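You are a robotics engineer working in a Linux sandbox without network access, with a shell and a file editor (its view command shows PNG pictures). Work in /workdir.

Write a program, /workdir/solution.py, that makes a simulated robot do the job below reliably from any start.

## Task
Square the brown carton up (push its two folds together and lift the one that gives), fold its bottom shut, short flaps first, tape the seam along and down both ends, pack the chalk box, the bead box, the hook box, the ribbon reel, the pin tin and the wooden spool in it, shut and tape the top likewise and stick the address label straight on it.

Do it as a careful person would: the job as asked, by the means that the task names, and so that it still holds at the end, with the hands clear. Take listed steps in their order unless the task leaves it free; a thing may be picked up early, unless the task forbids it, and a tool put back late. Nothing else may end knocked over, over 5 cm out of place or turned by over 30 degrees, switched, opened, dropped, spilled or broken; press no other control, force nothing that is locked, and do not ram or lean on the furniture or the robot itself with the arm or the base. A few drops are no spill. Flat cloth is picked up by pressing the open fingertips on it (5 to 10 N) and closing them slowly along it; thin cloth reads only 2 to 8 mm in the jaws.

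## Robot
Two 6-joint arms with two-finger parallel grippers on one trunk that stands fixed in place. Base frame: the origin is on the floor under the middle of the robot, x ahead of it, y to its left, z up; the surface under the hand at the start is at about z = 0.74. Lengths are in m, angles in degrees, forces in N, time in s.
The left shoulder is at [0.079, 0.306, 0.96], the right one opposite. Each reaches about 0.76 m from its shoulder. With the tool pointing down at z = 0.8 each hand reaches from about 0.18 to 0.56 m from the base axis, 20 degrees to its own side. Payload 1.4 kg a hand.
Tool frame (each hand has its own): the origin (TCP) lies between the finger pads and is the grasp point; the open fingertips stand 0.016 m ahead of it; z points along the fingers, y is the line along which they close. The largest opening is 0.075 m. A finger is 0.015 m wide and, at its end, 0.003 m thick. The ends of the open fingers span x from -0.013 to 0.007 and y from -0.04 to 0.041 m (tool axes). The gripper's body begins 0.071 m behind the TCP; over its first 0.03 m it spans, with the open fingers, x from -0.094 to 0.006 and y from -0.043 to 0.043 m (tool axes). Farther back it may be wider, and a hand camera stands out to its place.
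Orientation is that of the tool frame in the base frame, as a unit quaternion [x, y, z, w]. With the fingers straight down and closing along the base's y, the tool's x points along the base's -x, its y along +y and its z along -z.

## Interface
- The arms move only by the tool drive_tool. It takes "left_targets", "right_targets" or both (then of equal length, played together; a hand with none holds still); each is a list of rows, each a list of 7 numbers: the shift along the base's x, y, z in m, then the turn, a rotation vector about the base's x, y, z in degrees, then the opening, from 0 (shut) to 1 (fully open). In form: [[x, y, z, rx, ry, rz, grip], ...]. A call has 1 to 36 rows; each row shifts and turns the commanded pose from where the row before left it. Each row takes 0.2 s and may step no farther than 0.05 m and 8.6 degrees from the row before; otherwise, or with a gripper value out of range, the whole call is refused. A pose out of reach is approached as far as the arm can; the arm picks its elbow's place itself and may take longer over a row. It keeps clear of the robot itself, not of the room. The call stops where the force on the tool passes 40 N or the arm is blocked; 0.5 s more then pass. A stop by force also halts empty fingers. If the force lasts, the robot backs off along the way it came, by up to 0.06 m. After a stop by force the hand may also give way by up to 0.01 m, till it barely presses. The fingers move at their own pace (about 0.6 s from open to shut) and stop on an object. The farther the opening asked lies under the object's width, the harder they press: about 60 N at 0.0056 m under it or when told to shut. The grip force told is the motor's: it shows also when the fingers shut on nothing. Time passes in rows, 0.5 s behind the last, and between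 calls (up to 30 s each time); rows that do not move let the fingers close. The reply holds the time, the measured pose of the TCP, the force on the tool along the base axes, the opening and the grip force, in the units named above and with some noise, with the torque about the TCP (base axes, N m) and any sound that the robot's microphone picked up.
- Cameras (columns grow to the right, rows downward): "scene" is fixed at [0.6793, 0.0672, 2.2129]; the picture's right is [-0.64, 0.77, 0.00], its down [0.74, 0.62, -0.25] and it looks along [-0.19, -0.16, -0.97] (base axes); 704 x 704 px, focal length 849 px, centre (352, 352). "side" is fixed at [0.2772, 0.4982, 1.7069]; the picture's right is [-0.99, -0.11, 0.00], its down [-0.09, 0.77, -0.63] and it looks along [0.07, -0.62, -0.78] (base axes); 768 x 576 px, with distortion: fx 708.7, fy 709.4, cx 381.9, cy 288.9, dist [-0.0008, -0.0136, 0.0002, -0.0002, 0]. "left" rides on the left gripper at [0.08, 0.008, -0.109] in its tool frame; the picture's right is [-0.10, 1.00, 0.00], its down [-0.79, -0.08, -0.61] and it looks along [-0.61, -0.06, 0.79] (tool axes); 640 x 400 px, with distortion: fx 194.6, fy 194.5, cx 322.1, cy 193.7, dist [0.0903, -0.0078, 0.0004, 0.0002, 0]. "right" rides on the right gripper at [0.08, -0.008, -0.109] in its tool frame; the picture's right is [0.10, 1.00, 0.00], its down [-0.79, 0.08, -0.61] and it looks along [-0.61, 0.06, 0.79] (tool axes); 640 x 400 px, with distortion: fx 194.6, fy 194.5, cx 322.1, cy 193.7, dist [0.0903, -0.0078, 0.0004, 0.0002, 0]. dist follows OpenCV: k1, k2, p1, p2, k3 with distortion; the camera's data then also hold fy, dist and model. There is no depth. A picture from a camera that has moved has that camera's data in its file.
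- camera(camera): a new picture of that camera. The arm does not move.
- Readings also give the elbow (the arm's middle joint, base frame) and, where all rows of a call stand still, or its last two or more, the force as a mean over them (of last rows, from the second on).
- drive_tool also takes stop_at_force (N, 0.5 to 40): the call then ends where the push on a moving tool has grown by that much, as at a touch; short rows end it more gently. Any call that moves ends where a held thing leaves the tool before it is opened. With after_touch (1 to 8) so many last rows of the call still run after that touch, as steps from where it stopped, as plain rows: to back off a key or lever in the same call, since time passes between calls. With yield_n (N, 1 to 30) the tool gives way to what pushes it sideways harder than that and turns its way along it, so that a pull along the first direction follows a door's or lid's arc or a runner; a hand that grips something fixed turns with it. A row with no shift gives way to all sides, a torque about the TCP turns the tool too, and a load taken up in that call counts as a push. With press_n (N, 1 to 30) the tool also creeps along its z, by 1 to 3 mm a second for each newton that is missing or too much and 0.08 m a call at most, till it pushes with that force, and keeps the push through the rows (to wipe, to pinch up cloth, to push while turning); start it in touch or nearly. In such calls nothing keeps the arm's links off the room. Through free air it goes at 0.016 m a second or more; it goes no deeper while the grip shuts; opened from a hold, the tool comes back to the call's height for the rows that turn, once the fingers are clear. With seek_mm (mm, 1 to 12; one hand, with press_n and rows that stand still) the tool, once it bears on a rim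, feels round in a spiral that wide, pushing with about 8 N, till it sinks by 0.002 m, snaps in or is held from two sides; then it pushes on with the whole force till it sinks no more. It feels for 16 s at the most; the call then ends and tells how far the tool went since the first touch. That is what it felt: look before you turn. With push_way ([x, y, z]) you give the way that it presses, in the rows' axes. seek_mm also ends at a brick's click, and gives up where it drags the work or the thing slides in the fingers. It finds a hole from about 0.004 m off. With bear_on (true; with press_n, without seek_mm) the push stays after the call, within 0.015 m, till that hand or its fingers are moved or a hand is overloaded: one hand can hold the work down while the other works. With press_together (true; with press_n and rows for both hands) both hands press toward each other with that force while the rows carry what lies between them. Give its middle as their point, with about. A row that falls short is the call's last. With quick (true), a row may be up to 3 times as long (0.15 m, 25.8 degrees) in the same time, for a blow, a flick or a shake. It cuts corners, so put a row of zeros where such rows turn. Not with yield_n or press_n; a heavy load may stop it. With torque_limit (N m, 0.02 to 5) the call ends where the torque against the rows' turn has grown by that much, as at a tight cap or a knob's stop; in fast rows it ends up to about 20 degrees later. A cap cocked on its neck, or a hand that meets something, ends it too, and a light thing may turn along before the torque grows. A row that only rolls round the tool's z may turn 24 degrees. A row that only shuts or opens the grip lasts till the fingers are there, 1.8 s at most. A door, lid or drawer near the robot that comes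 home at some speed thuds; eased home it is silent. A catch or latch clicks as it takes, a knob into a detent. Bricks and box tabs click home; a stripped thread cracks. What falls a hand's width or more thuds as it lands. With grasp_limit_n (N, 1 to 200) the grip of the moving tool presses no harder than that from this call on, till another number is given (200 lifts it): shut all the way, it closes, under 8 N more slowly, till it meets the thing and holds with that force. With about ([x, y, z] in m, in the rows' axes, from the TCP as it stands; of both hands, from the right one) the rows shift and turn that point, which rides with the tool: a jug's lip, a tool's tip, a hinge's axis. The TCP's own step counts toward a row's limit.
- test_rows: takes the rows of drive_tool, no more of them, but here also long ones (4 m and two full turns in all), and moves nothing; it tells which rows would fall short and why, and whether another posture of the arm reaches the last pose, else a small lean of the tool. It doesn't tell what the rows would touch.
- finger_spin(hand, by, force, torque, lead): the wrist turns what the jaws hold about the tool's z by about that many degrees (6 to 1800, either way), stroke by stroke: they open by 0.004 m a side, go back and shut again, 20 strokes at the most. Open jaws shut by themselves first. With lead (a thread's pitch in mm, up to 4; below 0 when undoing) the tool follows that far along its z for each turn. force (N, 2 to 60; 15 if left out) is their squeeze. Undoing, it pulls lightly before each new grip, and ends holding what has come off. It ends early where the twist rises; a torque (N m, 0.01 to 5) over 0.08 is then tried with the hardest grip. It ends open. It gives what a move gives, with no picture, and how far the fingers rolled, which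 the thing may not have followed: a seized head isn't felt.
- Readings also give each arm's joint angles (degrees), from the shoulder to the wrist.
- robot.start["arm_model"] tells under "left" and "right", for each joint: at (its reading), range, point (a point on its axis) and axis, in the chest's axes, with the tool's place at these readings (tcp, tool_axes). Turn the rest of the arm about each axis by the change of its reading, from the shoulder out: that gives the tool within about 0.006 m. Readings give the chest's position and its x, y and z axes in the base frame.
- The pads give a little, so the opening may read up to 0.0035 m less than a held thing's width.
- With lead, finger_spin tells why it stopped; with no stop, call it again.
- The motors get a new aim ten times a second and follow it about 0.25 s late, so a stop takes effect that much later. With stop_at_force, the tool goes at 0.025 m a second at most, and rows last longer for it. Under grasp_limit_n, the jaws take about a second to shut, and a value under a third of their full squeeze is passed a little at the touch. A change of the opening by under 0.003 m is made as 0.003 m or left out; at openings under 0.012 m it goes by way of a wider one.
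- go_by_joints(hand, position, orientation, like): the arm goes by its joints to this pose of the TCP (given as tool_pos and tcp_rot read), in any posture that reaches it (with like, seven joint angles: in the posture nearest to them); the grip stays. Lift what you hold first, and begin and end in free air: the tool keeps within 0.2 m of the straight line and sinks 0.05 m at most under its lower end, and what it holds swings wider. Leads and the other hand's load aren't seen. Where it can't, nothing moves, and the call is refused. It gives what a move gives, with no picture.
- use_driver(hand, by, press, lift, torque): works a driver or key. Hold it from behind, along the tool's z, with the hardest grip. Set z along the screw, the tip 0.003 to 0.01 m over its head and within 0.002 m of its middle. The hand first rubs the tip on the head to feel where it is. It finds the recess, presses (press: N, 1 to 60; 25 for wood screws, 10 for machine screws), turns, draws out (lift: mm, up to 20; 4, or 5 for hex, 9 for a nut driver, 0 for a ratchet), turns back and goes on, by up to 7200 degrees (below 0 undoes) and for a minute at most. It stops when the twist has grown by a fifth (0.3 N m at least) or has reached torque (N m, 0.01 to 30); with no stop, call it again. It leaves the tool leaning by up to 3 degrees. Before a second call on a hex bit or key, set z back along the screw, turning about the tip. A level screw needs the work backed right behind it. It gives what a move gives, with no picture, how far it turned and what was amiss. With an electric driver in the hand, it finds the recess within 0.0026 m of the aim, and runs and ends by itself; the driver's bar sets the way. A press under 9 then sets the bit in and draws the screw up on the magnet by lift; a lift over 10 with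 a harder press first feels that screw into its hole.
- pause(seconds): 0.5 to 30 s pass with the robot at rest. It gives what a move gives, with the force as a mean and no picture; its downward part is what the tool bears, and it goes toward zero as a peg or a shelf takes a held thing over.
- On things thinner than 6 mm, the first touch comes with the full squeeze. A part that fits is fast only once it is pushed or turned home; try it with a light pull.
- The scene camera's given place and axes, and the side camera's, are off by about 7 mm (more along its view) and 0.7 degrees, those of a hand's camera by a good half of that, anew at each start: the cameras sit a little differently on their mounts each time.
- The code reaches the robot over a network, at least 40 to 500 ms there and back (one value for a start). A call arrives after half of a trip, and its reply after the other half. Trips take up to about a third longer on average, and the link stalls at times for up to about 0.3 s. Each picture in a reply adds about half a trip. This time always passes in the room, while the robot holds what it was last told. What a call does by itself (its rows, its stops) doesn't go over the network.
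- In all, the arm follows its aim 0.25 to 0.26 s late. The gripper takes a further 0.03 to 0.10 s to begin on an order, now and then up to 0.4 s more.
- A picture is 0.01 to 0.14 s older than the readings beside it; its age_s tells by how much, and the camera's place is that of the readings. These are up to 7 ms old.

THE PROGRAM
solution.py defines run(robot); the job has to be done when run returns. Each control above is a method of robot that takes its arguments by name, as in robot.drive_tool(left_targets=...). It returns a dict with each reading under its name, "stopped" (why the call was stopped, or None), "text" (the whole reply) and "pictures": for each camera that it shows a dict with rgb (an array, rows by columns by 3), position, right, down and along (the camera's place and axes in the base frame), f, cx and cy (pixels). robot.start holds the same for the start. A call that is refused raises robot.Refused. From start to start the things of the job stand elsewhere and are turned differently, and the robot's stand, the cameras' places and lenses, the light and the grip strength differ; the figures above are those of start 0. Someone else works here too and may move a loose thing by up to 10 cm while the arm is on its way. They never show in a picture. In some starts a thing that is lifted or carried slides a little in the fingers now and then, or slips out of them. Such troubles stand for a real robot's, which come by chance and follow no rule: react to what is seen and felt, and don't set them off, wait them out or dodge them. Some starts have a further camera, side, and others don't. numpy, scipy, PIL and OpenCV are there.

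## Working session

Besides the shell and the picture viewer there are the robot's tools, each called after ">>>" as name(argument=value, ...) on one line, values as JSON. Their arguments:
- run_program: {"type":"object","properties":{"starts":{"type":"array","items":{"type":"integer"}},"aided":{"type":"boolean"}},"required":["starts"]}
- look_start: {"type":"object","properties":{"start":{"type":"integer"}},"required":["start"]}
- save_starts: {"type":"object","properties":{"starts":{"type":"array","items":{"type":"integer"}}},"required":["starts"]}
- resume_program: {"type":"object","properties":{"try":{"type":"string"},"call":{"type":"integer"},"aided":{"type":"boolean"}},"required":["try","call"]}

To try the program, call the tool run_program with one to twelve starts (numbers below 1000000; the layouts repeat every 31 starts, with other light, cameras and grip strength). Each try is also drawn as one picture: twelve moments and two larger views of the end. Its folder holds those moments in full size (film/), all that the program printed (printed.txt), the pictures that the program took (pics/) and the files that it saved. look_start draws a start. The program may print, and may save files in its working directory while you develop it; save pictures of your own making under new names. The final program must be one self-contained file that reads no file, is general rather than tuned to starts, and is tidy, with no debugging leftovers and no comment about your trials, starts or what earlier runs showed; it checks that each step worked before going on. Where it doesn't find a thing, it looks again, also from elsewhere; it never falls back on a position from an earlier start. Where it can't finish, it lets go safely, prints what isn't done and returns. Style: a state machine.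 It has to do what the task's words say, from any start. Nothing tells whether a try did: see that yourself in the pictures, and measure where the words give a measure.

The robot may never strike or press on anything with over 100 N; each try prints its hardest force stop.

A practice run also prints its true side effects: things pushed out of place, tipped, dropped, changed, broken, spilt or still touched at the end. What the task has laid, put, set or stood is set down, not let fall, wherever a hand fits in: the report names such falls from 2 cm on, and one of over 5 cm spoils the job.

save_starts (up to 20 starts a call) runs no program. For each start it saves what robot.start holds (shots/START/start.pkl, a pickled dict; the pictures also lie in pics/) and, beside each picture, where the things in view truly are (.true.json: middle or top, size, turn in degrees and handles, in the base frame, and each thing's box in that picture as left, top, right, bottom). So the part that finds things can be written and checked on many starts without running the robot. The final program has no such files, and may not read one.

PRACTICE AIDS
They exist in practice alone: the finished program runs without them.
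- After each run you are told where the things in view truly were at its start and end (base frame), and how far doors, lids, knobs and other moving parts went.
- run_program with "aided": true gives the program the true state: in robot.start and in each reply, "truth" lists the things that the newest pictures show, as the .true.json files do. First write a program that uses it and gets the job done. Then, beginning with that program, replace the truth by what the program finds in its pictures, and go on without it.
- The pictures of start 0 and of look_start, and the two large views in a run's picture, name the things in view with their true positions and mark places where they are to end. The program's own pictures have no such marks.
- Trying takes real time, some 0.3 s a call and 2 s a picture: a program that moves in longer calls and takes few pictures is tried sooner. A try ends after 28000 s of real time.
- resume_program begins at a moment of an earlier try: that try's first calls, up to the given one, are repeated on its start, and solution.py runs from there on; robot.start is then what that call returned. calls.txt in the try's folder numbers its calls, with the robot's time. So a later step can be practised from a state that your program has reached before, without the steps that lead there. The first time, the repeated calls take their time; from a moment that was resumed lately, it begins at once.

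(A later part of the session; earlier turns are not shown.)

```bash
cd /workdir; cat src/job4.py src/job5.py src/job.py
```

```text
from job3 import *


# ---------------------------------------------------------------- handling the items

ITEM_FORCE, OVER_RIM = 15, 0.2


class Packer(Taper):
    """The moves that take an item, put it elsewhere on the table or set it into the carton."""

    def lift_item(self, name, hand, yaw, slant):
        def grip(seen):
            return on_item(name, seen.place, seen.yaw + yaw, *slant)

        arms, opening = self.arms, min(OPEN, gape(name, yaw))
        TRACE('lift', name, hand, yaw, slant)
        T = grip(self.approach(hand, name, lambda seen: over_item(grip(seen)), opening))
        arms.line(hand, blend(over_item(T), T, 0.45), step=0.012)
        arms.settle(hand, arms.cmd[hand])
        arms.shift(hand, 0.55 * (T - over_item(T))[:3, 3], step=0.008)
        arms.grip(hand, 0, grasp_limit_n=ITEM_FORCE)
        TRACE('width', arms.width(hand), (arms.pose(hand) - T)[:3, 3])
        if not girth(name, yaw) - 0.006 < arms.width(hand) < opening - 0.004:
            raise Trouble('the fingers missed the ' + name)
        del self.room.seen[name]
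        self.held, arms.load[hand] = (hand, name, yaw, (*slant, 0)[:3]), np.array([[0, 0, 0.004, STENCILS[name].radius]])
        arms.line(hand, shifted(T, 0.015 * UP), over_item(T), step=0.012)

    def release(self, hand, by):
        self.held, self.arms.load[hand] = None, NO_LOAD
        self.arms.grip(hand, min(OPEN, self.arms.width(hand) + by))

    def put_item(self, spot, T):
        (hand, name, *_), arms = self.held, self.arms
        self.go(hand, shifted(T, 0.05 * UP), step=0.028)
        arms.line(hand, shifted(T, 0.015 * UP), step=0.012)
        arms.play({hand: between(arms.cmd[hand], T, 0.004)}, stop_at_force=6)
        self.room.seen[name] = Sighting(1.0, vec(*spot.place[:2], TABLE + ITEMS[name][2]), spot.yaw)
        self.release(hand, 0.018)
        arms.line(hand, over_item(T), step=0.015)

    def put_back(self):
        """Puts a held item on any free spot."""
        hand, name, yaw, slant = self.held
        self.put_item(*required(plan_put(name, (hand, yaw, slant), lambda spot: [20], self.room, self.around()), 'put an item down'))

    def set_inside(self, option):
        (hand, name, *_), arms = self.held, self.arms
        self.go(hand, shifted(in_slot(self.carton, name, *option), OVER_RIM * UP), step=0.028)
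        T = in_slot(self.unmoved(loose(0.005, 2)), name, *option)
        arms.line(hand, shifted(T, OVER_RIM * UP), shifted(T, 0.12 * UP), step=0.012)
        arms.settle(hand, arms.cmd[hand])
        stop = arms.play({hand: between(arms.cmd[hand], shifted(arms.cmd[hand], -0.121 * UP), 0.005)}, stop_at_force=8)
        TRACE('inside', option, (arms.pose(hand) - T)[:3, 3] @ self.carton.T[:3, :3], arms.force(hand), stop)
        PEEK(self, hand)
        if arms.pose(hand)[2, 3] > T[2, 3] + 0.016:
            arms.shift(hand, (T[2, 3] + OVER_RIM - arms.cmd[hand][2, 3]) * UP, step=0.012)
            raise Trouble('the hand does not get into the carton')
        self.packed.append(name)
        self.release(hand, 0.012)
        arms.shift(hand, OVER_RIM * UP, step=0.012)
from job4 import *


# ---------------------------------------------------------------- handling the label

class Labeller(Packer):
    """The moves that peel the label off its feeder and stick it on."""

    def peel(self):
        arms = self.arms
        hold = label_hold(*required(plan_label(self.room.seen['label'], self.carton, self.room.blocks('label')), 'take the label'))
        self.park(['right'])
        T = on_feeder(self.approach('left', 'label', lambda seen: over_label(on_feeder(seen) @ hold), 0.035)) @ hold
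        ahead = unit(T[:3, 2] * (1, 1, 0))
        arms.line('left', shifted(T, -0.035 * ahead), step=0.012)
        arms.settle('left', arms.cmd['left'])
        arms.shift('left', 0.035 * ahead, step=0.008)
        arms.grip('left', 0, grasp_limit_n=60)
        PEEK(self, 'left')
        self.label, arms.load['left'] = hold, np.array([[*apply(inv(hold), (0.01, 0, -0.025)), 0.045]])
        for _ in range(4):
            arms.shift('left', 0.0175 * UP + 0.0035 * ahead, step=0.005)
            TRACE('peel', arms.force('left'), arms.width('left'), arms.sounds[-2:])
        arms.shift('left', 0.05 * UP)

    def see_label(self, name, L):
        """Looks for the label near a pose with the scene camera and the right hand, if need be from several sides."""
        for skip in (0, 25, 50):
            self.eyes.watch('right', L[:3, 3], 0.08, self.around(), skip, distances=(0.24, 0.3))
            views = [self.eyes.look(camera) for camera in ('scene', 'right')]
            seen = max((search(view, name, L[:3, 3], 0.025, azimuth(L[:3, 0]), 24, floor=L[2, 3]) for view in views), key=lambda s: s.score)
            TRACE(name, seen.score, apply(inv(L), seen.place), seen.yaw - azimuth(L[:3, 0]))
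            if seen.score > 0.55:
                return seen.T
        raise Trouble('the label is not to be seen over the carton')

    def lay_label(self):
        arms, hold = self.arms, self.label
        self.go('left', shifted(label_place(self.carton) @ hold, 0.075 * UP), step=0.02)
        goal = label_place(self.unmoved(loose(0.005, 2)))
        hanging = shifted(goal, 0.046 * UP - 0.008 * goal[:3, 0])
        T = hanging @ inv(self.see_label('hanging label', hanging)) @ goal @ hold
        C, R = self.carton, required(plan_dab(self.carton, T, self.room.blocks()), 'press the label on')
        arms.travel('right', dab(goal, R, (0.06, 0), 0.06), self.around(), 0)
        arms.line('left', shifted(T, 0.07 * UP + 0.012 * C.e), shifted(T, 0.055 * UP + 0.012 * C.e), shifted(T, 0.005 * UP), step=0.005)
        PEEK(self, 'right')
        arms.line('right', dab(goal, R, (0.025, 0), 0.015), dab(goal, R, (0.025, 0)), dab(goal, R, (0.025, 0), 0, 10), step=0.007)
        self.label, arms.load['left'], self.labelled = None, NO_LOAD, True
        arms.grip('left', 0.012)
        arms.line('left', shifted(T, 0.008 * UP - 0.04 * C.e), shifted(T, 0.04 * UP - 0.07 * C.e), step=0.008)
        arms.line('right', dab(goal, R, (0.025, 0)), dab(goal, R, (0.025, 0), 0.05), step=0.012)

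    def dab_label(self):
        """Presses the label on all over. Returns by how much it is askew."""
        C = self.carton
        L, R = self.see_label('stuck label', label_place(C)), required(plan_dab(C, None, self.room.blocks()), 'press the label on')
        spots = [(x, y) for x in (0.01, 0.03, 0.048, -0.01, -0.03, -0.048) for y in (0, -0.027, 0.027)]
        self.go('right', dab(L, R, spots[0], 0.04), 0)
        self.arms.line('right', *[dab(L, R, spot, *press) for spot in spots
                                  for press in ((0.008, 0), (0.003, 0), (0, 3), (0, 7), (0, 7), (0, 7), (0.002, 0), (0.008, 0))])
        self.arms.shift('right', 0.04 * UP)
        return wrap(azimuth(L[:3, 0]) - C.yaw)
from job5 import *


# ---------------------------------------------------------------- the state machine

TRIES, ALL_TRIES = 5, 30


class Job(Labeller):
    """Each state does one step, checks it and returns the next state. After trouble it is entered anew."""

    def __init__(self, robot):
        super().__init__(robot)
        self.troubles = (Trouble, robot.Refused)
        self.gun_home = self.slot = None
        self.guesses, self.seams, self.relays = [], 0, 0
        self.labelled = False

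    def survey(self):
        self.carton, self.room = None, Room()
        self.park()
        scene = self.eyes.look('scene')
        flat = self.find('flat carton', [scene])
        scene.spread = vec(0, 0, 0.015, 0, 0, 0) + 1e-6
        fit = Fit(lying_flat(flat.place, flat.yaw), loose(0.012, 3), [scene])
        self.carton, self.eyes.scene_move = fit.shape, fit.moves[0] @ self.eyes.scene_move
        self.eyes.place(scene)
        for name in ('rod block', 'sheet'):
            self.note(name, [scene])
            self.room.anchor()
        views = self.true_up(scene)
        for name in ('rod block', 'tape gun', 'sheet', 'label', *ITEMS):
            self.note(name, views[:1])
            self.room.anchor()
        self.gun_home = self.room.seen['tape gun']
        return self.clear_bench

    def clear_bench(self):
        """Puts aside the items that lie where the carton will be worked on, or behind that place."""
        C = upright(*PACKING_SPOTS[0], True)
        for name in ITEMS:
            seen, blocks = self.room.seen[name], self.around(name)
            if distances(seen.place[None], [WORK_ZONE])[0] < 0:
                margin, take = plan_take(name, seen, blocks)
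                blocks += C.blocks() + [WORK_ZONE]
                further, put = plan_put(name, take, plan_packing(C, name, FAR_ROW, blocks)[1], self.room, blocks)
                if min(margin, further) > 0:
                    self.lift_item(name, *take)
                    self.put_item(*put)
        return self.make_room

    def make_room(self):
        self.park()
        self.review()
        C, blocks = self.locate(loose(0.01, 3, 3), ()), self.room.blocks()
        margin = min(squaring_margins(C, self.room, blocks))
        if margin < 6:
            better, goal = squaring_place(C, self.room, blocks)
            TRACE('slide', margin, better, goal.middle - C.middle, goal.yaw - C.yaw)
            if better > margin + 3:
                self.slide_flat(goal)
                self.locate(loose(0.01, 4))
        return self.square

    def square(self):
        self.guesses = [self.carton.but(skew=a) for a in (2, 25, 50, 78)]
        self.open_up()
        if self.locate(loose(0.006, 2, 8, 3, 3)).skew < 55:
            raise Trouble('the carton has folded up again')
        return self.stand

    def spot(self, spots, margins, what, sealed=False):
        goal = required(best_place(spots, sealed or self.carton.sealed, margins, self.room, self.room.blocks()), what)
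        TRACE('goal', goal.middle, goal.yaw)
        return goal

    def stand(self):
        C = self.carton
        self.review()
        if C.w[2] < 0.5:
            spots, margins = (PACKING_SPOTS, packing_margins) if C.sealed else (FOLDING_SPOTS, short_flap_margins)
            goal = self.spot(spots, margins, 'stand the carton up')
            self.guesses = [C, goal]
            self.raise_up(goal)
            self.locate(loose(0.008, 3, 4, 3, 4))
        return self.fetch if C.sealed else self.fold_short

    def fold_short(self):
        for k in 'NF':
            if self.carton.flaps[k] > 3.5 and min(self.carton.flaps[s] for s in 'LR') < 12:
                self.bend(k, -10)
                self.locate(loose(0.008, 3, 3, 2, 5))
        for k in 'RL':
            if self.carton.flaps[k] < 14:
                self.bend(k, BEND[k])
                if self.locate(loose(0.008, 3, 3, 8, 2)).flaps[k] < 14:
                    raise Trouble('a short flap has not bent')
        if min(self.carton.flaps[k] for k in 'LR') < 58:
            self.press_short_flaps()
            self.locate(loose(0.008, 3, 3, 8, 2))
        return self.crease_short

    def crease_short(self):
        for k in 'RLRLRL':
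            if self.carton.flaps[k] < 86:
                self.squeeze(k)
                if min(self.carton.flaps[s] for s in 'LR') >= 86:
                    self.locate(loose(0.008, 3, 2, 6, 2))
        if min(self.carton.flaps[k] for k in 'LR') < 85:
            raise Trouble('the short flaps do not stay down')
        return self.fold_long

    def fold_long(self):
        self.review()
        goal = self.spot(SEALING_SPOTS, sealing_margins, 'tape the seam')
        for k in 'NF':
            if self.carton.flaps[k] < 28:
                self.bend(k, BEND[k], goal)
                if self.locate(loose(0.01, 4, 1.5, 3, 8)).flaps[k] < 28:
                    raise Trouble('a long flap has not bent')
        return self.take_gun

    def take_gun(self):
        if self.hold is None:
            seen = self.room.seen['tape gun']
            handy = min(gun_margins(lying_gun(seen.place, seen.yaw), WORK_HOLD, self.around('tape gun'))) > 3
            self.lift_gun(WORK_HOLD if handy else PLAIN_HOLD)
        if np.allclose(self.hold, WORK_HOLD):
            return self.tape
        self.lay_gun(required(gun_rest(self.gun_home, self.room, self.around()), 'turn the tape gun round'))
        return self.take_gun

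    def tape(self):
        if self.hold is None:
            return self.take_gun
        self.guesses = [self.carton, self.carton.but(**SHUT)]
        self.tape_seam()
        if min(self.locate(loose(0.008, 3, 1, 0, 6), ['left'], (), self.guesses).flaps.values()) < 80:
            raise Trouble('the tape does not hold the flaps down')
        self.seams += 1
        return self.rest_gun

    def rest_gun(self):
        if self.hold is not None:
            self.lay_gun(required(gun_rest(self.gun_home, self.room, self.around()), 'lay the tape gun down'))
        return self.return_gun if self.carton.sealed else self.turn_round

    def turn_round(self):
        self.review()
        end = self.spot(PACKING_SPOTS, packing_margins, 'pack the carton', True)
        self.carry(self.spot(SWINGING_SPOTS, lambda C, blocks: swinging_margins(C, blocks, self.carton, end), 'turn the carton over'))
        self.locate(loose(0.008, 3, 1))
        return self.lay_on_side

    def lay_on_side(self):
        self.guesses = [self.carton, turned_over(self.carton)]
        self.swing_over()
        if not self.locate(loose(0.015, 4, 1.5, 1, 2), HANDS, (), self.guesses).sealed:
            raise Trouble('the carton has not swung over')
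        return self.stand

    def fetch(self):
        """Takes the next item as it has to go into the carton, or first puts it where it can be taken so."""
        waiting = [name for name in ITEMS if name not in self.packed]
        if not waiting:
            self.locate(loose(0.008, 3, 1, 2, 2))
            return self.fold_short
        relays = []
        for name in waiting:
            seen, blocks = self.room.seen[name], self.around(name)
            row = NEAR_ROW if any(np.sign(ALONG[n]) == np.sign(ALONG[name]) for n in self.packed) else FAR_ROW
            self.slot, wanted = plan_packing(self.carton, name, row, blocks)
            margin, yaw = wanted(seen)
            if margin > 4:
                self.lift_item(name, 'right', yaw - seen.yaw, self.slot[2:4])
                return self.stow
            margin, take = plan_take(name, seen, blocks)
            further, put = plan_put(name, take, wanted, self.room, blocks)
            relays.append((min(margin + 3, further), (name, take, put)))
            if relays[-1][0] > 2.5:
                break
        self.relays += 1
        if self.relays > 5 * len(ITEMS):
            raise Trouble('no place is found from which an item can be packed')
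        name, take, put = required(max(relays, key=lambda r: r[0]), 'take an item')
        self.lift_item(name, *take)
        self.put_item(*put)
        return self.fetch

    def stow(self):
        if self.held:
            self.set_inside(self.slot)
        return self.fetch

    def return_gun(self):
        home = self.gun_home
        if self.hold is None:
            self.lift_gun(PLAIN_HOLD)
        self.lay_gun(lying_gun(home.place, home.yaw))
        self.park()
        self.note('tape gun')
        d, a = gap(self.room.seen['tape gun'].T, home.T)
        if d > 0.02 or a > 10:
            raise Trouble('the tape gun is not back in its place')
        return self.stick_label

    def stick_label(self):
        if not self.labelled:
            if self.label is None:
                self.peel()
            self.lay_label()
        return self.smooth_label

    def smooth_label(self):
        self.park(['left'])
        self.locate(loose(0.006, 2), ['right'])
        askew = self.dab_label()
        self.park()
        print('Done.' if abs(askew) < 5 else 'Not done: the label is %.0f degrees askew.' % abs(askew))

    def free_hands(self):
        """Lets go of the carton, notes what has left the fingers and takes both hands into the open."""
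        arms = self.arms
        if self.hold is not None and arms.width('right') < 0.012:
            self.hold, arms.weight['right'], arms.load['right'] = None, (0.0, TIP), NO_LOAD
        if self.held and arms.width(self.held[0]) < 0.012:
            arms.load[self.held[0]], self.held = NO_LOAD, None
        for hand in HANDS:
            pinching = not len(arms.load[hand]) and arms.width(hand) > arms.opening[hand] + 0.0008
            arms.play({hand: [arms.pose(hand)] * 3}, {hand: min(OPEN, arms.width(hand) + 0.025)} if pinching else None)
        for hand in HANDS:
            arms.withdraw(hand, self.around())
        if self.held:
            self.put_back()
        self.park([h for h in HANDS if not len(arms.load[h])])

    def regroup(self, state):
        """Finds out how things stand after trouble, and returns the state to go on with."""
        self.free_hands()
        if state == self.survey:
            return state
        guesses = [C for C in (self.carton, *self.guesses) if max(abs(C.w[2]), abs(C.f[2])) > 0.9999]
        C = self.locate(loose(0.012, 4, 1.5 if self.seams else 8, 8, 8), [h for h in HANDS if not len(self.arms.load[h])], (), guesses)
        self.review()
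        for name in ('tape gun', *ITEMS):
            if name not in (*self.room.seen, *self.packed) and (name in ITEMS or self.hold is None):
                self.note(name)
        if C.w[2] < 0.5 and state != self.clear_bench:
            return self.stand if C.skew > 55 else self.make_room
        return state

    def give_up(self):
        for step in (self.free_hands, self.rest_gun, self.park):
            try:
                step()
            except self.troubles as trouble:
                print('While letting go:', trouble)
        steps = [('shutting and taping the bottom', self.seams > 0), *[('packing the ' + name, name in self.packed) for name in ITEMS],
                 ('shutting and taping the top', self.seams > 1), ('sticking the label on', self.labelled), ('tidying up', False)]
        print('Not done:', ', '.join(step for step, done in steps if not done) + '.')

    def run(self, state):
        in_a_row = in_all = 0
        upset = False
        while state:
            try:
                if upset:
                    state, upset = self.regroup(state), False
                CHECKPOINT(self, state)
                self.guesses = [self.carton]
                state, in_a_row = state(), 0
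            except self.troubles as trouble:
                print('Trouble in %s: %s' % (state.__name__, trouble))
                BLAME()
                upset, in_a_row, in_all = True, in_a_row + 1, in_all + 1
                if in_a_row >= TRIES or in_all >= ALL_TRIES:
                    return self.give_up()
```

```bash
cd /workdir; cat src/harness.py src/room.py src/find.py
```

```text
"""dev harness: counts calls, checkpoints, logs fits against the truth"""
import sys,pickle,time,traceback,builtins,os,resource
sys.path.insert(0,'/workdir/src')
import job as J, vision, find
from job import *
np.set_printoptions(suppress=True,linewidth=200)
class Spy:
    def __init__(s,robot,n=0): s.r=robot; s.n=n; s.start=robot.start; s.Refused=robot.Refused; s.truth={}; s.fresh={}; s.t=0; s.pics=0
    def __getattr__(s,k):
        if k.startswith('__') or k=='r': raise AttributeError(k)
        def call(**kw):
            r=getattr(s.r,k)(**kw); s.n+=1; s.t=r.get('time_s',s.t)
            if k=='camera':
                s.pics+=1; new={t['name'].replace('brown carton','C'):t for t in r.get('truth') or []}; s.truth.update(new); s.fresh.update(new); s.lastpic=(s.pics,kw['camera'])
                r['pictures'][kw['camera']]['id']=s.pics
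            else:
                s.fresh={}; f=sys._getframe(1); w=[]
                while f and len(w)<12: w.append('%s:%d'%(f.f_code.co_name,f.f_lineno)) if 'job' in f.f_code.co_filename else None; f=f.f_back
                extra=[l for l in r['text'].split('\n') if not l.startswith(('left_','right_','time','chest')) and 'joints allow' not in l]
                open('log.txt','a').write('%d t%.0f %s %s %s\n'%(s.n,s.t,'<'.join(w[:2]),' '.join('%s%d %s F%s w%.4f'%(h[0].upper(),len(kw[h+'_targets']),r[h+'_tool_pos'],r[h+'_force'],r[h+'_grip_width']) for h in HANDS if h+'_targets' in kw),' '.join(extra)[:200]))
            return r
        return call
    def __reduce__(s): return (int,())
def short(k): return k[2:].replace(' flap','').replace(' bottom','B').replace(' top','T').replace('front','f').replace('back','b').replace('left','l').replace('right','r')
def told(spy,C=None):
    t=spy.fresh; o=[]
    if 'C' in t:
        c=t['C']; o.append('%s y%s t%s'%(np.round((C.T[:3,3]+(WIDTH*C.g+BOARD/2*C.f if C.sealed else -BOARD/2*C.f)-c['centre'])*1000).astype(int) if C else c['centre'],c.get('yaw'),c.get('tilt')))
    w=[x['now'] if 'back' not in k else 180-x['now'] for k,x in t.items() if 'wall' in k and 'now' in x]
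    if w: o.append('sk%.0f'%w[0])
    o+=['%s%.0f'%(short(k),x['now']) for k,x in sorted(t.items()) if 'flap' in k and abs(x['now'])>0.9]
    return ' '.join(o)
def main(robot,resume=None,state=None,stop=None):
    if resume:
        run,n=resume.split('/'); import glob
        job,name=pickle.load(open(glob.glob(f'/workdir/runs/{run}*/state_{n}.pkl')[0],'rb')); spy=Spy(robot,int(n)); job.arms.robot=job.eyes.robot=spy
    else: spy=Spy(robot); job=Job(spy); name='survey'
    builtins.SPY=spy
    for k,v in dict(slippery=[],packed=[],held=None,label=None,labelled=False,guesses=[],seams=1,relays=0).items(): job.__dict__.setdefault(k,v)
    job.troubles=(Trouble,robot.Refused)
    builtins.BLAME=lambda: print('   at call',spy.n,'<'.join('%s:%d'%(f.name,f.lineno) for f in traceback.extract_tb(sys.exc_info()[2])[:0:-1]))
    class Done(BaseException): pass
    def check(job,st):
        tr=job.troubles; job.troubles=None; pickle.dump((job,st.__name__),open('state_%d.pkl'%spy.n,'wb')); job.troubles=tr; print('==',st.__name__,'call',spy.n,'t%.0f'%spy.t,'cpu%.0f'%time.process_time())
        if stop and stop(job,st.__name__): raise Done
    builtins.CHECKPOINT=check
    def peek(job,cam='scene'):
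        spy.camera(camera=cam); g=spy.fresh.get('red tape gun'); x=''
        if g and job.hold is not None:
            G=job.arms.pose('right')@inv(job.hold); x='gun err(uvw) %s y%s t%s | est y%.0f t%.0f'%(np.round((apply(inv(G),g['centre'])-(.0937,.0165,0))*1000).astype(int),g.get('yaw'),g.get('tilt'),azimuth(G[:3,0]),math.degrees(math.acos(G[2,2])))
        print('  peek@%d'%spy.n,told(spy,job.carton),x)
    builtins.PEEK=peek
    vi=View.__init__
    def vinit(s,p): vi(s,p); s.id=p.get('id')
    View.__init__=vinit
    fi=Fit.__init__
    def finit(s,shape,spread,views,*a):
        fi(s,shape,spread,views,*a); C=s.shape
        pickle.dump((spy.n,shape,spread,[(v.id,v.T,v.hidden,v.spread,v.pivot) for v in views],C,s.moves,dict(spy.fresh)),open('fits.pkl','ab'))
        if spread[0]>1e-5: print('  fit@%d %s (%.3f %.3f %.0f) sk%.0f %s sup%.2f n%d |'%(spy.n,''.join(v.camera[0] for v in views),*C.middle[:2],C.yaw,C.skew,' '.join('%s%.0f'%kv for kv in C.flaps.items() if abs(kv[1])>0.9),s.support,s.found),told(spy,C))
    Fit.__init__=finit
    import job1
    cal=job1.calibrate
    def cal2(S,m): r=cal(S,m); print('  cal',np.round(r[2]).astype(int),np.round(twist(r[1],m),3)); return r
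    job1.calibrate=cal2
    se=find.search
    def search2(view,name,*a,**k):
        S=se(view,name,*a,**k); t=spy.truth.get({'label':'address label','stuck label':'address label','hanging label':'address label','tape gun':'red tape gun'}.get(name,name))
        e=t and np.round((S.place-(vec(*t['centre'])+(rz(t['yaw'])@vec(-.0937,-.0165,0) if name=='tape gun' else 0)))[:2]*1000).astype(int)
        pickle.dump((spy.n,name,a,k,(view.id,view.T,view.hidden,view.spread,view.pivot),S,t),open('finds.pkl','ab'))
        if S.score<0.7 and name!='rod block' or view.camera!='scene' or (t and np.abs(e).max()>5 and name!='rod block'): print('  see@%d'%spy.n,name,view.camera,'%.2f'%S.score,e,t and STENCILS[name].period and round(wrap(S.yaw-t['yaw'],STENCILS[name].period)))
        return S
    for m in list(sys.modules.values()):
        if getattr(m,'search',None) is se: m.search=search2
    try: job.run(getattr(job,state or name) if not callable(state) else type(job.run)(state,job))
    except Done: pass
    except Exception:
        print(''.join(traceback.format_exc().splitlines(True)[-7:]))
    for c in ('scene','left','right'): spy.camera(camera=c)
    print('END call',spy.n,'t%.0f'%spy.t,'cpu%.0f'%time.process_time(),'mem%d'%(resource.getrusage(0).ru_maxrss/1024),told(spy))
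from find import *


# ---------------------------------------------------------------- the room

class Room:
    """What has been seen on the bench, and the blocks that the arms have to keep clear of.

    The bench's frame has its origin at the table's front edge, where the side wall meets it."""

    LANDMARKS = {'tape gun': frame((0.122, 0.133, 0), rz(8)), 'rod block': frame((0.257, 0.983, 0))}

    def __init__(self):
        self.seen = {}
        self.bench = None

    def anchor(self):
        """Places the bench by the landmarks that were seen."""
        names = [n for n in self.LANDMARKS if n in self.seen]
        seen, known = [self.seen[n].T for n in names], [self.LANDMARKS[n] for n in names]
        yaw = azimuth(seen[-1][:3, 0]) - azimuth(known[-1][:3, 0])
        spans = [(poses[-1] - poses[0])[:2, 3] for poses in (seen, known)]
        agree = len(names) == 2 and abs(np.linalg.norm(spans[0]) - np.linalg.norm(spans[1])) < 0.025
        if agree and abs(azimuth(spans[0]) - azimuth(spans[1]) - yaw) < 6:
            yaw = azimuth(spans[0]) - azimuth(spans[1])
        self.bench = frame(seen[-1][:3, 3] - rz(yaw) @ known[-1][:3, 3], rz(yaw))
        self.bench[2, 3] = TABLE

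    def shapes(self, name):
        T = frame((*self.seen[name].place[:2], TABLE), rz(self.seen[name].yaw))
        if name == 'sheet':
            return [Block(T @ frame(R=ry(-58)) @ frame((0.146, 0, -0.03)), (0.15, 0.21, 0.033))]
        if name in ITEMS and not STENCILS[name].period:
            size = vec(*ITEMS[name]) * (1, 0.414, 1)
            return [standing(T[:3, 3], yaw, size) for yaw in (0, 45, 90, 135)]
        parts = {'tape gun': [((0.01, 0), (0.13, 0.022, 0.056)), ((0.128, 0.026), (0.1, 0.1, 0.058)),
                              ((0.21, -0.015), (0.075, 0.07, 0.058))],
                 'label': [((0, 0.027), (0.12, 0.118, 0.075)), ((0, -0.03), (0.076, 0.054, 0.075))]}
        return [standing(apply(T, (*p, 0)), self.seen[name].yaw, size) for p, size in parts.get(name) or [((0, 0), ITEMS[name])]]

    def blocks(self, *without):
        if self.bench is None:
            return [standing(p, 0, size) for p, size in (((0.6, 0), (0.85, 2, 0.1)), ((0.5, -0.81), (2, 0.5, 2)),
                                                         ((0.9, 0), (0.5, 2, 0.27)), ((0.8, 0.6), (0.55, 0.95, 0.24)))]
        fixtures = [((0.0, -0.25), (3.0, 0.5, 2.0)), ((0.94, 0.5), (0.5, 3.0, 2.0)),
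                    ((0.257, 0.983), (0.24, 0.052, 0.03)), ((0.24, 0.983), (0.18, 0.012, 0.105)),
                    ((0.347, 0.983), (0.045, 0.035, 0.23)), ((0.067, 1.27), (0.03, 0.6, 0.035)),
                    ((0.25, 1.4), (0.22, 0.7, 0.12)), ((0.58, 1.3), (0.25, 0.54, 0.27))]
        blocks = [standing(apply(self.bench, (*p, 0)), azimuth(self.bench[:3, 0]), size) for p, size in fixtures]
        return blocks + [b for name in self.seen if name not in (*without, 'rod block') for b in self.shapes(name)]

    def inland(self, P):
        """How far behind the table's front edge the points lie at the least."""
        return apply(inv(self.bench), P)[..., 0].min()
from calib import *


# ---------------------------------------------------------------- finding things by their tops

GREY, WHITE, PRINTED, DARK = (-0.08, 0, 0), (0.3, 0, 0), (0.2, 0, 0), (-0.8, -0.05, 0)
BLUE, PURPLE, ORANGE, GREEN = (-0.2, -0.77, 0), (-0.32, -0.11, -0.45), (-0.2, 0.95, 0.13), (-0.3, -0.35, 0.28)
RED, WOOD, BROWN = (-0.45, 0.8, -0.5), (-0.1, 0.46, 0.04), (-0.37, 0.59, 0.06)


def tone(colours):
    return np.tanh(np.asarray(colours, np.float32) * np.float32((1.3, 1.2, 2.0)))


class Stencil:
    """What the top of a thing looks like.

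    A part is its middle, its radius or half sizes and its colour; later parts cover earlier ones.
    The table is expected in a border round them. The look repeats after the period, in degrees.
    A top with a slope rises along its x."""

    def __init__(self, height, period, border, *parts, slope=0):
        self.height, self.period, self.border, self.parts, self.slope = height, period, border, parts, slope
        self.radius = max(np.linalg.norm(np.abs(p) + h) if np.ndim(h) else np.linalg.norm(p) + h for p, h, _ in parts)

    def outside(self, xy):
        """For each part, how far outside of it the points lie."""
        return [(np.abs(xy - p) - h).max(axis=-1) if np.ndim(h) else np.linalg.norm(xy - p, axis=-1) - h
                for p, h, _ in self.parts]

    def paint(self, xy, cell, eye):
        """Tones and weights at points of the level plane as seen from the eye. The thing's sides have no weight."""
        eye, points = eye @ ry(-self.slope), xy @ ry(-self.slope)[:2]
        xy = (eye + (points - eye) * eye[2] / (eye[2] - points[..., 2:]))[..., :2]
        foot = eye[:2] * self.height / max(eye[2], 0.05)
        outside = self.outside(xy)
        tones = np.broadcast_to(tone(GREY), xy.shape[:2] + (3,))
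        for d, (_, _, colour) in zip(outside, self.parts):
            share = ramp(-d, -cell, cell)[..., None]
            tones = tones * (1 - share) + tone(colour) * share
        d = np.min(outside, axis=0)
        sides = np.min([self.outside(xy - s * foot) for s in (0.25, 0.5, 0.75, 1)], axis=(0, 1))
        weights = np.maximum(ramp(-d, -cell, 0), 0.5 * ramp(self.border - d, 0, cell) * ramp(sides, -cell, 0))
        return tones.astype(np.float32), (weights / weights.sum()).astype(np.float32)


def box_top(size, colour):
    half = vec(*size[:2]) / 2
    return Stencil(size[2], 180, 0.01, ((0, 0), half, colour), ((0, 0), half * (0.86, 0.55), PRINTED))


def round_top(height, *rings):
    return Stencil(height, 0, 0.01, *[((0, 0), r, colour) for r, colour in rings])


def label_top(slope):
    return Stencil(0, 360, 0.001, ((0, 0), (0.069, 0.049), BROWN), ((0, 0), (0.057, 0.038), WHITE), slope=slope)


ITEMS = {'chalk box': (0.056, 0.044, 0.024), 'bead box': (0.05, 0.036, 0.034), 'hook box': (0.058, 0.038, 0.02),
         'ribbon reel': (0.052, 0.052, 0.028), 'pin tin': (0.046, 0.046, 0.026), 'wooden spool': (0.036, 0.036, 0.041)}
STENCILS = {
    'chalk box': box_top(ITEMS['chalk box'], BLUE),
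    'bead box': box_top(ITEMS['bead box'], PURPLE),
    'hook box': box_top(ITEMS['hook box'], ORANGE),
    'ribbon reel': round_top(0.028, (0.026, WHITE), (0.0145, GREEN), (0.0045, DARK)),
    'pin tin': round_top(0.026, (0.023, WHITE), (0.0195, RED)),
    'wooden spool': round_top(0.041, (0.018, WOOD), (0.004, DARK)),
    'label': Stencil(0.075, 360, 0.008, ((0, 0.029), (0.058, 0.054), DARK), ((0, 0), (0.038, 0.057), WHITE),
                     ((0, -0.034), (0.026, 0.01), GREY)),
    'stuck label': label_top(0),
    'hanging label': label_top(-35),
    'tape gun': Stencil(0.057, 360, 0.012, ((0.01, 0), (0.063, 0.0105), RED), ((0.128, 0.026), 0.053, ORANGE),
                        ((0.128, 0.026), 0.037, RED), ((0.232, -0.035), 0.013, DARK)),
    'rod block': Stencil(0.028, 180, 0.02, ((0, 0), (0.115, 0.025), BROWN)),
    'sheet': Stencil(0.003, 360, 0.02, ((0.05, 0), (0.05, 0.205), PRINTED), ((0.052, 0.1), (0.026, 0.038), BROWN),
                     ((0.047, -0.1), (0.036, 0.05), BROWN), ((0.03, -0.1), (0.018, 0.027), PRINTED), slope=58),
    'flat carton': Stencil(0.008, 180, 0.025, ((0, 0), (0.185, 0.125), BROWN))}


class Sighting:
    """Where a thing's top was seen, how it is turned and how well it matched (up to 1)."""

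    def __init__(self, score, place, yaw):
        self.score, self.place, self.yaw = score, place, yaw
        self.T = frame(place, rz(yaw))


def match(view, stencil, centre, reach, yaws, cell, taken=()):
    """The best match of a stencil in the level plane through the centre, within a reach along x and y.

    Places within the taken blocks don't count."""
    m = math.ceil((stencil.radius + stencil.border) / cell)
    nx, ny = (np.ceil(np.broadcast_to(reach, 2) / cell).astype(int) + m)
    xy = cell * np.stack(np.mgrid[-nx:nx + 1, -ny:ny + 1], axis=-1)
    P = centre + np.dstack([xy, 0 * xy[..., 0]])
    coarse = P[1::3, 1::3].reshape(-1, 3)
    shown, free = (cv2.resize(mask.reshape(P[1::3, 1::3, 0].shape).astype(np.float32), P.shape[1::-1])
                   for mask in (view.shows(coarse), distances(coarse, taken) > 0))
    seen = tone(view.read(cv2.merge([view.light, view.warm, view.green]), view.pixels(P))) * shown[..., None]
    planes, ignored = [*cv2.split(seen), (seen * seen).sum(axis=2)], np.float32((0.97, 0.75, 0.75))
    best, places, free = Sighting(-1.0, centre, 0.0), P[m:-m, m:-m], free[m:-m, m:-m]
    for yaw in yaws:
        R = rz(yaw)
        tones, weights = stencil.paint(xy[nx - m:nx + m + 1, ny - m:ny + m + 1] @ R[:2, :2], cell, (view.T[:3, 3] - centre) @ R)
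        pattern = (tones - ignored * (tones * weights[..., None]).sum(axis=(0, 1))) * weights[..., None]
        sums = np.dstack([cv2.matchTemplate(plane, weights, cv2.TM_CCORR) for plane in planes])
        own, power = (pattern * tones).sum(), np.maximum(sums[..., 3] - sums[..., :3] ** 2 @ ignored, 0)
        score = free * cv2.matchTemplate(seen, pattern, cv2.TM_CCORR) / np.sqrt(own * (power + 0.1 * own))
        i, j = np.unravel_index(score.argmax(), score.shape)
        if score[i, j] > best.score:
            best = Sighting(float(score[i, j]), places[i, j], float(yaw))
    return best


def search(view, name, centre, reach, yaw=0.0, swing=180.0, taken=(), floor=TABLE):
    """Looks for a thing that stands on a level floor, first coarsely and then finely."""
    stencil = STENCILS[name]
    centre, swing = vec(centre[0], centre[1], floor + stencil.height), min(swing, stencil.period / 2)
    cell = float(np.clip(stencil.radius / 16, 0.002, 0.005))
    step = min(15.0, math.degrees(4 * cell / stencil.radius))
    rough = match(view, stencil, centre, reach, yaw + np.arange(-swing, swing + 0.1, step), cell, taken)
    turns = np.linspace(-0.7 * step, 0.7 * step, 11) if stencil.period else [0.0]
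    return match(view, stencil, rough.place, 3 * cell, rough.yaw + np.array(turns), cell / 2.5)
```

```bash
cd /workdir; ls runs | tail -8; grep -v "^  see" runs/091_start16/printed.txt | sed -n 1,140p | cut -c1-220
```

```text
084_start16
085_start16
086_start16
087_start16
088_start16
089_start16
090_start16
091_start16
== fetch call 467 t0 cpu1
    lift pin tin right -41.4237 (24, 0)
    width 0.0451 [ 0.0001 -0.0006 -0.0003]
== stow call 478 t913 cpu1
  fit@482 slr (0.434 -0.221 -72) sk93 L1 N2 F1 sup0.80 n297 | [1 1 2] y-72.0 t90 sk87 fT-2 rB90 rT-2
    inside (-0.02, 180, 24, 0, 3) [ 0.0021 -0.0016 -0.0012] [-1.7 -0.2  1.9] None
  peek@485 [1 1 2] y-72.0 t90 sk87 bB90 fB90 lB90 rB90 rT-2 
== fetch call 487 t936 cpu2
    lift wooden spool left 0 (0, 0, np.int64(0))
    width 0.035 [-0.0005 -0.0016 -0.0006]
== fetch call 501 t964 cpu2
    lift wooden spool right -26.4237 (6, 0)
    width 0.0348 [ 0.0004 -0.0011 -0.0005]
== stow call 509 t982 cpu2
  fit@514 slr (0.431 -0.223 -73) sk93 L1 N2 F1 sup0.84 n346 | [1 0 2] y-72.0 t90 sk87 fT-1 rT-2
    inside (-0.02, 180, 6, 0, 3) [ 0.0018 -0.0005 -0.003 ] [ 0.7  0.2 -0.5] None
  peek@517 [1 0 2] y-72.0 t90 sk87 bB90 fB90 lB90 rB90 
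== fetch call 519 t1006 cpu3
  fit@524 slr (0.430 -0.223 -72) sk92 L2 R-2 N1 sup0.83 n589 | [0 1 2] y-72.0 t90 sk87 fT-1 lB90 rT-2
== fold_short call 524 t1014 cpu3
    bend R ('right', -30, 0, 1)
  fit@528 slr (0.430 -0.223 -72) sk93 L2 R-2 N1 F-2 sup0.89 n609 | [0 1 2] y-72.0 t90 sk87 fT-1 rT-2
    trial [-0.0003 -0.0005 -0.0028  1.1004  0.122   0.0021] [ 1.4 -1.  -0.1]
  peek@534 [0 1 0] y-72.0 t90 sk87 fT-1 rB90 rT46 
  fit@541 slr (0.431 -0.223 -71) sk93 L2 R24 N2 F-1 sup0.87 n592 | [0 1 2] y-71.0 t90 sk87 fT-1 lB90 rT21
    bend L ('right', 15, -0.025, -1)
  fit@546 slr (0.432 -0.223 -72) sk92 L1 R23 F-2 sup0.86 n430 | [0 0 2] y-71.0 t90 sk87 fT-1 lB90 rT21
    trial [ 0.     -0.002  -0.003  -0.3226 -1.0556 -0.2559] [-1.6  1.  -1. ]
  peek@552 [-1  3  0] y-72.0 t90 sk87 bB90 fT-1 lB90 lT46 
  fit@560 slr (0.432 -0.225 -71) sk93 L23 R24 N2 F-1 sup0.87 n521 | [1 2 2] y-72.0 t90 sk87 fT-1 lB90 lT21 rT21
    press {'left': (0, 55, 0), 'right': (30, 62, -20)}
  fit@565 slr (0.432 -0.225 -72) sk93 L23 R23 N1 F-1 sup0.87 n432 | [1 2 2] y-72.0 t90 sk87 fT-1 lT21 rT21
  fit@572 slr (0.432 -0.226 -71) sk92 L68 R69 N1 F-1 sup0.87 n571 | [1 1 2] y-72.0 t90 sk87 fT-1 lB90 lT67 rT67
== crease_short call 572 t1090 cpu7
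    squeeze R ('right', 84, -0.045, 0)
  fit@576 slr (0.432 -0.226 -71) sk92 L68 R69 N1 F-2 sup0.81 n578 | [1 0 2] y-72.0 t90 sk87 fT-1 lT67 rB90 rT67
  peek@582 [ 2 -5  2] y-71.0 t90 sk87 bB90 rB90 rT153 
    squeeze L ('right', 84, -0.045, 0)
  fit@589 slr (0.431 -0.223 -71) sk92 L67 R88 F-2 sup0.70 n371 | [ 1 -1  2] y-71.0 t90 sk87 fT-1 lB90 lT67 rT87
  peek@595 [  8 -44 -63] y-61.0 t93 sk87 bB90 fT-1 lB90 lT134 
  fit@602 slr (0.485 -0.238 -48) sk93 L82 R88 F-1 sup0.65 n384 | [-7  4  2] y-47.0 t90 sk88 bB90 fT-1 lT80 rT86
    squeeze L ('right', 90, -0.045, 0)
  fit@606 slr (0.491 -0.242 -47) sk93 L81 R87 F-2 sup0.75 n486 | [-1  1  2] y-47.0 t90 sk88 bB90 fT-1 lB90 lT80 rT86
  peek@612 [-6  6  2] y-47.0 t90 sk88 bB90 fB90 fT-1 lB90 lT146 
  fit@619 slr (0.497 -0.246 -47) sk93 L86 R87 sup0.83 n527 | [0 2 2] y-47.0 t90 sk88 fT-1 lB90 lT86 rT86
== fold_long call 619 t1165 cpu10
    goal [ 0.495  -0.22    0.7945] -52.0
    bend N ('left', 20, 0.098, 1)
  fit@625 slr (0.497 -0.247 -47) sk92 L87 R88 N1 F-1 sup0.84 n399 | [0 0 2] y-47.0 t90 sk88 bB90 fT-1 lB90 lT86
    trial [ 0.0001  0.0001  0.002   0.1909 -1.6466 -0.8   ] [-0.4 -0.4  2.7]
  peek@631 [ -3 -19   0] y-51.0 t87 sk88 bB90 bT83 fT-1 lB90 lT89 
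  fit@639 slr (0.492 -0.221 -52) sk92 L86 R89 N43 sup0.84 n498 | [0 1 2] y-52.0 t90 sk88 bT43 fT-1 lB90 lT86 rT88
    bend F ('left', 20, 0.098, -1)
  fit@643 slr (0.492 -0.222 -53) sk92 L90 R89 N43 sup0.86 n544 | [0 0 2] y-52.0 t90 sk88 bT43 fB90 fT-1 lB90 lT86
    trial [-0.0012 -0.0024  0.0013 -1.7565  1.1053 -0.3799] [-0.6  0.4  2.4]
  peek@649 [-1 -1 -2] y-53.0 t91 sk88 bB90 bT42 fB90 fT84 lB90 lT90 
  fit@656 slr (0.494 -0.217 -52) sk92 L89 R90 N43 F44 sup0.87 n512 | [1 0 2] y-52.0 t90 sk88 bB90 bT42 fT43 lB90 lT88 rT88
== take_gun call 656 t1222 cpu12
  peek@661 [1 0 2] y-52.0 t90 sk88 bT42 fT43 lB90 lT88 
  peek@663 [1 0 2] y-52.0 t90 sk88 bT42 fT43 lB90 lT88 gun err(uvw) [-1  1  5] y38.0 t0 | est y38 t1
== tape call 663 t1238 cpu13
  fit@669 slr (0.494 -0.217 -52) sk92 L89 R90 N43 F44 sup0.83 n294 | [1 0 2] y-52.0 t90 sk88 bB90 bT42 fT43 lT88 rT88
    hold [-0.0041 -0.0014 -0.0077] [-6.1 10.  27.1]
  fit@672 sl (0.492 -0.218 -52) sk91 L90 R90 N85 F87 sup0.81 n228 | [-1  0  2] y-52.0 t90 sk88 bB90 bT90 fT88 lT90 rT90
    roll [ 0.1275 -0.06   88.     -6.5     0.    ] [ 0.1291 -0.0013 -0.0655] 88 ['rip']
    roll [ 0.1275 -0.048  88.     -6.5    -1.    ] [ 0.129   0.0006 -0.0555] 88 []
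    roll [ 0.1275 -0.036  88.     -6.5    -1.    ] [ 0.1292  0.0003 -0.0437] 88 ['snap', 'rip']
    roll [ 0.1275 -0.024  88.     -6.5    -1.    ] [ 0.1292  0.0001 -0.0312] 88 ['rip']
    roll [ 0.1275 -0.008  88.     -6.5    -1.    ] [ 0.1288  0.0005 -0.0148] 88 ['rip']
    roll [ 0.102  0.016 88.    -1.     0.   ] [ 0.0898 -0.0012  0.0124] 90 []
    roll [ 0.102  0.014 88.    -1.     6.5  ] [ 0.0894 -0.0001  0.0111] 91 ['rip']
    roll [ 0.05   0.014 88.    -1.     6.5  ] [0.0492 0.0041 0.0115] 89 ['rip', 'rip']
  peek@681 [-1  0  2] y-52.0 t90 sk88 bB90 bT90 fT90 lT90 rT90 gun err(uvw) [-3  3  4] y-50.0 t90 | est y-45 t90
Trouble in tape: the tape has not taken hold
   at call 682 tape_seam:77<tape:137
  fit@691 sl (0.494 -0.218 -52) sk92 L90 R89 N90 F90 sup0.91 n338 | [1 1 2] y-52.0 t90 sk88 bT90 fT90 lB90 lT90 rT90
  fit@691 sl (0.494 -0.219 -52) sk92 L90 R90 N79 F60 sup0.86 n292 | [0 1 2] y-52.0 t90 sk88 bT90 fT90 lB90 lT90 rT90
  fit@691 sl (0.495 -0.218 -52) sk92 L91 R89 N91 F90 sup0.91 n336 | [1 1 2] y-52.0 t90 sk88 bT90 fT90 lB90 lT90 rT90
== tape call 692 t1309 cpu16
  fit@698 slr (0.494 -0.219 -52) sk91 L90 R88 N87 F87 sup0.81 n263 | [0 0 2] y-52.0 t90 sk88 bB90 bT90 fT90 lT90 rT90
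    hold [-0.0029 -0.0004 -0.0093] [-5.1  9.2 26.3]
  fit@701 sl (0.494 -0.221 -52) sk92 L90 R90 N85 F88 sup0.72 n222 | [0 0 2] y-52.0 t90 sk88 bB90 bT90 fT90 lT90 rT90
    roll [ 0.1275 -0.06   88.     -6.5     0.    ] [ 0.1273 -0.0002 -0.0654] 89 ['rip']
    roll [ 0.1275 -0.048  88.     -6.5    -1.    ] [ 0.1278  0.0006 -0.055 ] 89 []
    roll [ 0.1275 -0.036  88.     -6.5    -1.    ] [ 0.1273  0.0012 -0.0424] 89 ['snap', 'rip']
    roll [ 0.1275 -0.024  88.     -6.5    -1.    ] [ 0.128   0.0011 -0.0315] 89 ['rip']
    roll [ 0.1275 -0.008  88.     -6.5    -1.    ] [ 0.1277  0.0011 -0.0148] 88 ['rip']
    roll [ 0.102  0.016 88.    -1.     0.   ] [ 0.0882 -0.0012  0.0111] 91 []
    roll [ 0.102  0.014 88.    -1.     6.5  ] [0.0878 0.0012 0.0115] 91 ['rip']
    roll [ 0.05   0.014 88.    -1.     6.5  ] [0.0488 0.0047 0.0119] 89 ['rip']
  peek@710 [0 0 2] y-52.0 t90 sk88 bB90 bT90 fT90 lT90 rT90 gun err(uvw) [-3  4  4] y-52.0 t90 | est y-32 t90
Trouble in tape: the tape has not taken hold
   at call 711 tape_seam:77<tape:137
  fit@720 sl (0.495 -0.220 -52) sk92 L90 R88 N90 F91 sup0.91 n316 | [0 1 2] y-52.0 t90 sk88 bT90 fT90 lB90 lT90 rT90
  fit@720 sl (0.495 -0.220 -52) sk92 L91 R87 N91 F91 sup0.91 n333 | [0 1 2] y-52.0 t90 sk88 bT90 fT90 lB90 lT90 rT90
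  fit@720 sl (0.495 -0.220 -52) sk92 L91 R92 N89 F89 sup0.91 n331 | [0 1 2] y-52.0 t90 sk88 bT90 fT90 lB90 lT90 rT90
== tape call 721 t1379 cpu18
  fit@726 slr (0.494 -0.221 -52) sk92 L91 R88 N87 F87 sup0.79 n265 | [-1  0  2] y-52.0 t90 sk88 bB90 bT90 fT90 lT90 rT90
    hold [-0.0028 -0.0002 -0.0083] [-5.5 10.7 27.2]
  fit@729 sl (0.495 -0.223 -53) sk92 L90 R90 N85 F88 sup0.73 n227 | [0 0 2] y-53.0 t90 sk88 bB90 bT90 fT90 lT90 rT90
    roll [ 0.1275 -0.06   88.     -6.5     0.    ] [ 0.1284 -0.0004 -0.0655] 89 ['rip', 'rip']
    roll [ 0.1275 -0.048  88.     -6.5    -1.    ] [ 0.1275  0.0002 -0.0543] 88 []
    roll [ 0.1275 -0.036  88.     -6.5    -1.    ] [ 0.1277  0.0004 -0.043 ] 89 ['snap', 'rip']
    roll [ 0.1275 -0.024  88.     -6.5    -1.    ] [ 0.1273  0.0005 -0.0308] 89 ['rip']
    roll [ 0.1275 -0.008  88.     -6.5    -1.    ] [ 0.1273  0.0004 -0.0141] 89 ['rip']
    roll [ 0.102  0.016 88.    -1.     0.   ] [ 0.0895 -0.0025  0.011 ] 91 []
    roll [ 0.102  0.014 88.    -1.     6.5  ] [0.089  0.0014 0.0116] 91 ['rip']
    roll [ 0.05   0.014 88.    -1.     6.5  ] [0.0499 0.0053 0.012 ] 89 ['rip']
  peek@738 [0 0 2] y-53.0 t90 sk88 bB90 bT90 fT90 lT90 rT90 gun err(uvw) [-3  3  4] y-45.0 t90 | est y-27 t90
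Trouble in tape: the tape has not taken hold
   at call 739 tape_seam:77<tape:137
  fit@748 sl (0.496 -0.222 -53) sk92 L90 R89 N90 F91 sup0.92 n312 | [0 1 2] y-53.0 t90 sk88 bT90 fT90 lB90 lT90 rT90
  fit@748 sl (0.496 -0.222 -53) sk92 L91 R86 N91 F90 sup0.92 n310 | [0 1 2] y-53.0 t90 sk88 bT90 fT90 lB90 lT90 rT90
  fit@748 sl (0.496 -0.222 -53) sk92 L90 R89 N91 F91 sup0.92 n344 | [0 1 2] y-53.0 t90 sk88 bT90 fT90 lB90 lT90 rT90
== tape call 749 t1438 cpu20
  fit@754 slr (0.495 -0.223 -53) sk92 L90 R88 N87 F86 sup0.79 n268 | [ 0 -1  2] y-53.0 t90 sk88 bB90 bT90 fT90 lT90 rT90
    hold [-0.002   0.0009 -0.009 ] [-5.5  9.2 26. ]
  fit@757 sl (0.496 -0.225 -53) sk92 L90 R90 N85 F88 sup0.72 n225 | [0 0 2] y-53.0 t90 sk88 bB90 bT90 fT90 lT90 rT90
    roll [ 0.1275 -0.06   88.     -6.5     0.    ] [ 0.1277  0.0001 -0.0658] 89 ['rip']
    roll [ 0.1275 -0.048  88.     -6.5    -1.    ] [ 0.1274  0.0005 -0.0543] 89 ['rip']
    roll [ 0.1275 -0.036  88.     -6.5    -1.    ] [ 0.1274  0.001  -0.0422] 89 ['snap', 'rip']
    roll [ 0.1275 -0.024  88.     -6.5    -1.    ] [ 0.1274  0.001  -0.0294] 89 ['rip']
    roll [ 0.1275 -0.008  88.     -6.5    -1.    ] [ 0.1272  0.0017 -0.0127] 89 ['rip']
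    roll [ 0.102  0.016 88.    -1.     0.   ] [ 0.0877 -0.0019  0.0114] 91 []
    roll [ 0.102  0.014 88.    -1.     6.5  ] [0.088 0.003 0.012] 91 ['rip']
    roll [ 0.05   0.014 88.    -1.     6.5  ] [0.0504 0.0061 0.0121] 88 ['rip']
  peek@766 [0 0 2] y-53.0 t90 sk88 bB90 bT90 fT90 lT90 rT90 gun err(uvw) [-3  4  5] y-47.0 t90 | est y-30 t90
Trouble in tape: the tape has not taken hold
   at call 767 tape_seam:77<tape:137
  fit@776 sl (0.497 -0.224 -53) sk92 L91 R89 N91 F90 sup0.92 n338 | [0 1 2] y-53.0 t90 sk88 bT90 fT90 lB90 lT90 rT90
  fit@776 sl (0.496 -0.224 -53) sk92 L91 R92 N91 F89 sup0.91 n306 | [0 2 2] y-53.0 t90 sk88 bT90 fT90 lB90 lT90 rT90
  fit@776 sl (0.496 -0.224 -53) sk92 L91 R93 N91 F91 sup0.91 n342 | [-1  2  2] y-53.0 t90 sk88 bT90 fT90 lB90 lT90 rT90
== tape call 777 t1503 cpu23
  fit@782 slr (0.496 -0.225 -53) sk92 L91 R93 N87 F86 sup0.80 n268 | [-1  0  2] y-53.0 t90 sk88 bB90 bT90 fT90 lT90 rT90
    hold [-0.0035  0.0011 -0.0095] [-2.4  6.8 25.3]
  fit@785 sl (0.497 -0.227 -53) sk92 L90 R90 N85 F88 sup0.73 n226 | [ 0 -1  2] y-53.0 t90 sk88 bB90 bT90 fT90 lT90 rT90
    roll [ 0.1275 -0.06   88.     -6.5     0.    ] [ 0.1276  0.0003 -0.0661] 89 ['rip']
    roll [ 0.1275 -0.048  88.     -6.5    -1.    ] [ 0.1276  0.0014 -0.0544] 89 ['rip']
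    roll [ 0.1275 -0.036  88.     -6.5    -1.    ] [ 0.1273  0.0019 -0.0413] 89 ['snap', 'rip']
    roll [ 0.1275 -0.024  88.     -6.5    -1.    ] [ 0.1275  0.0024 -0.03  ] 89 ['rip']
```

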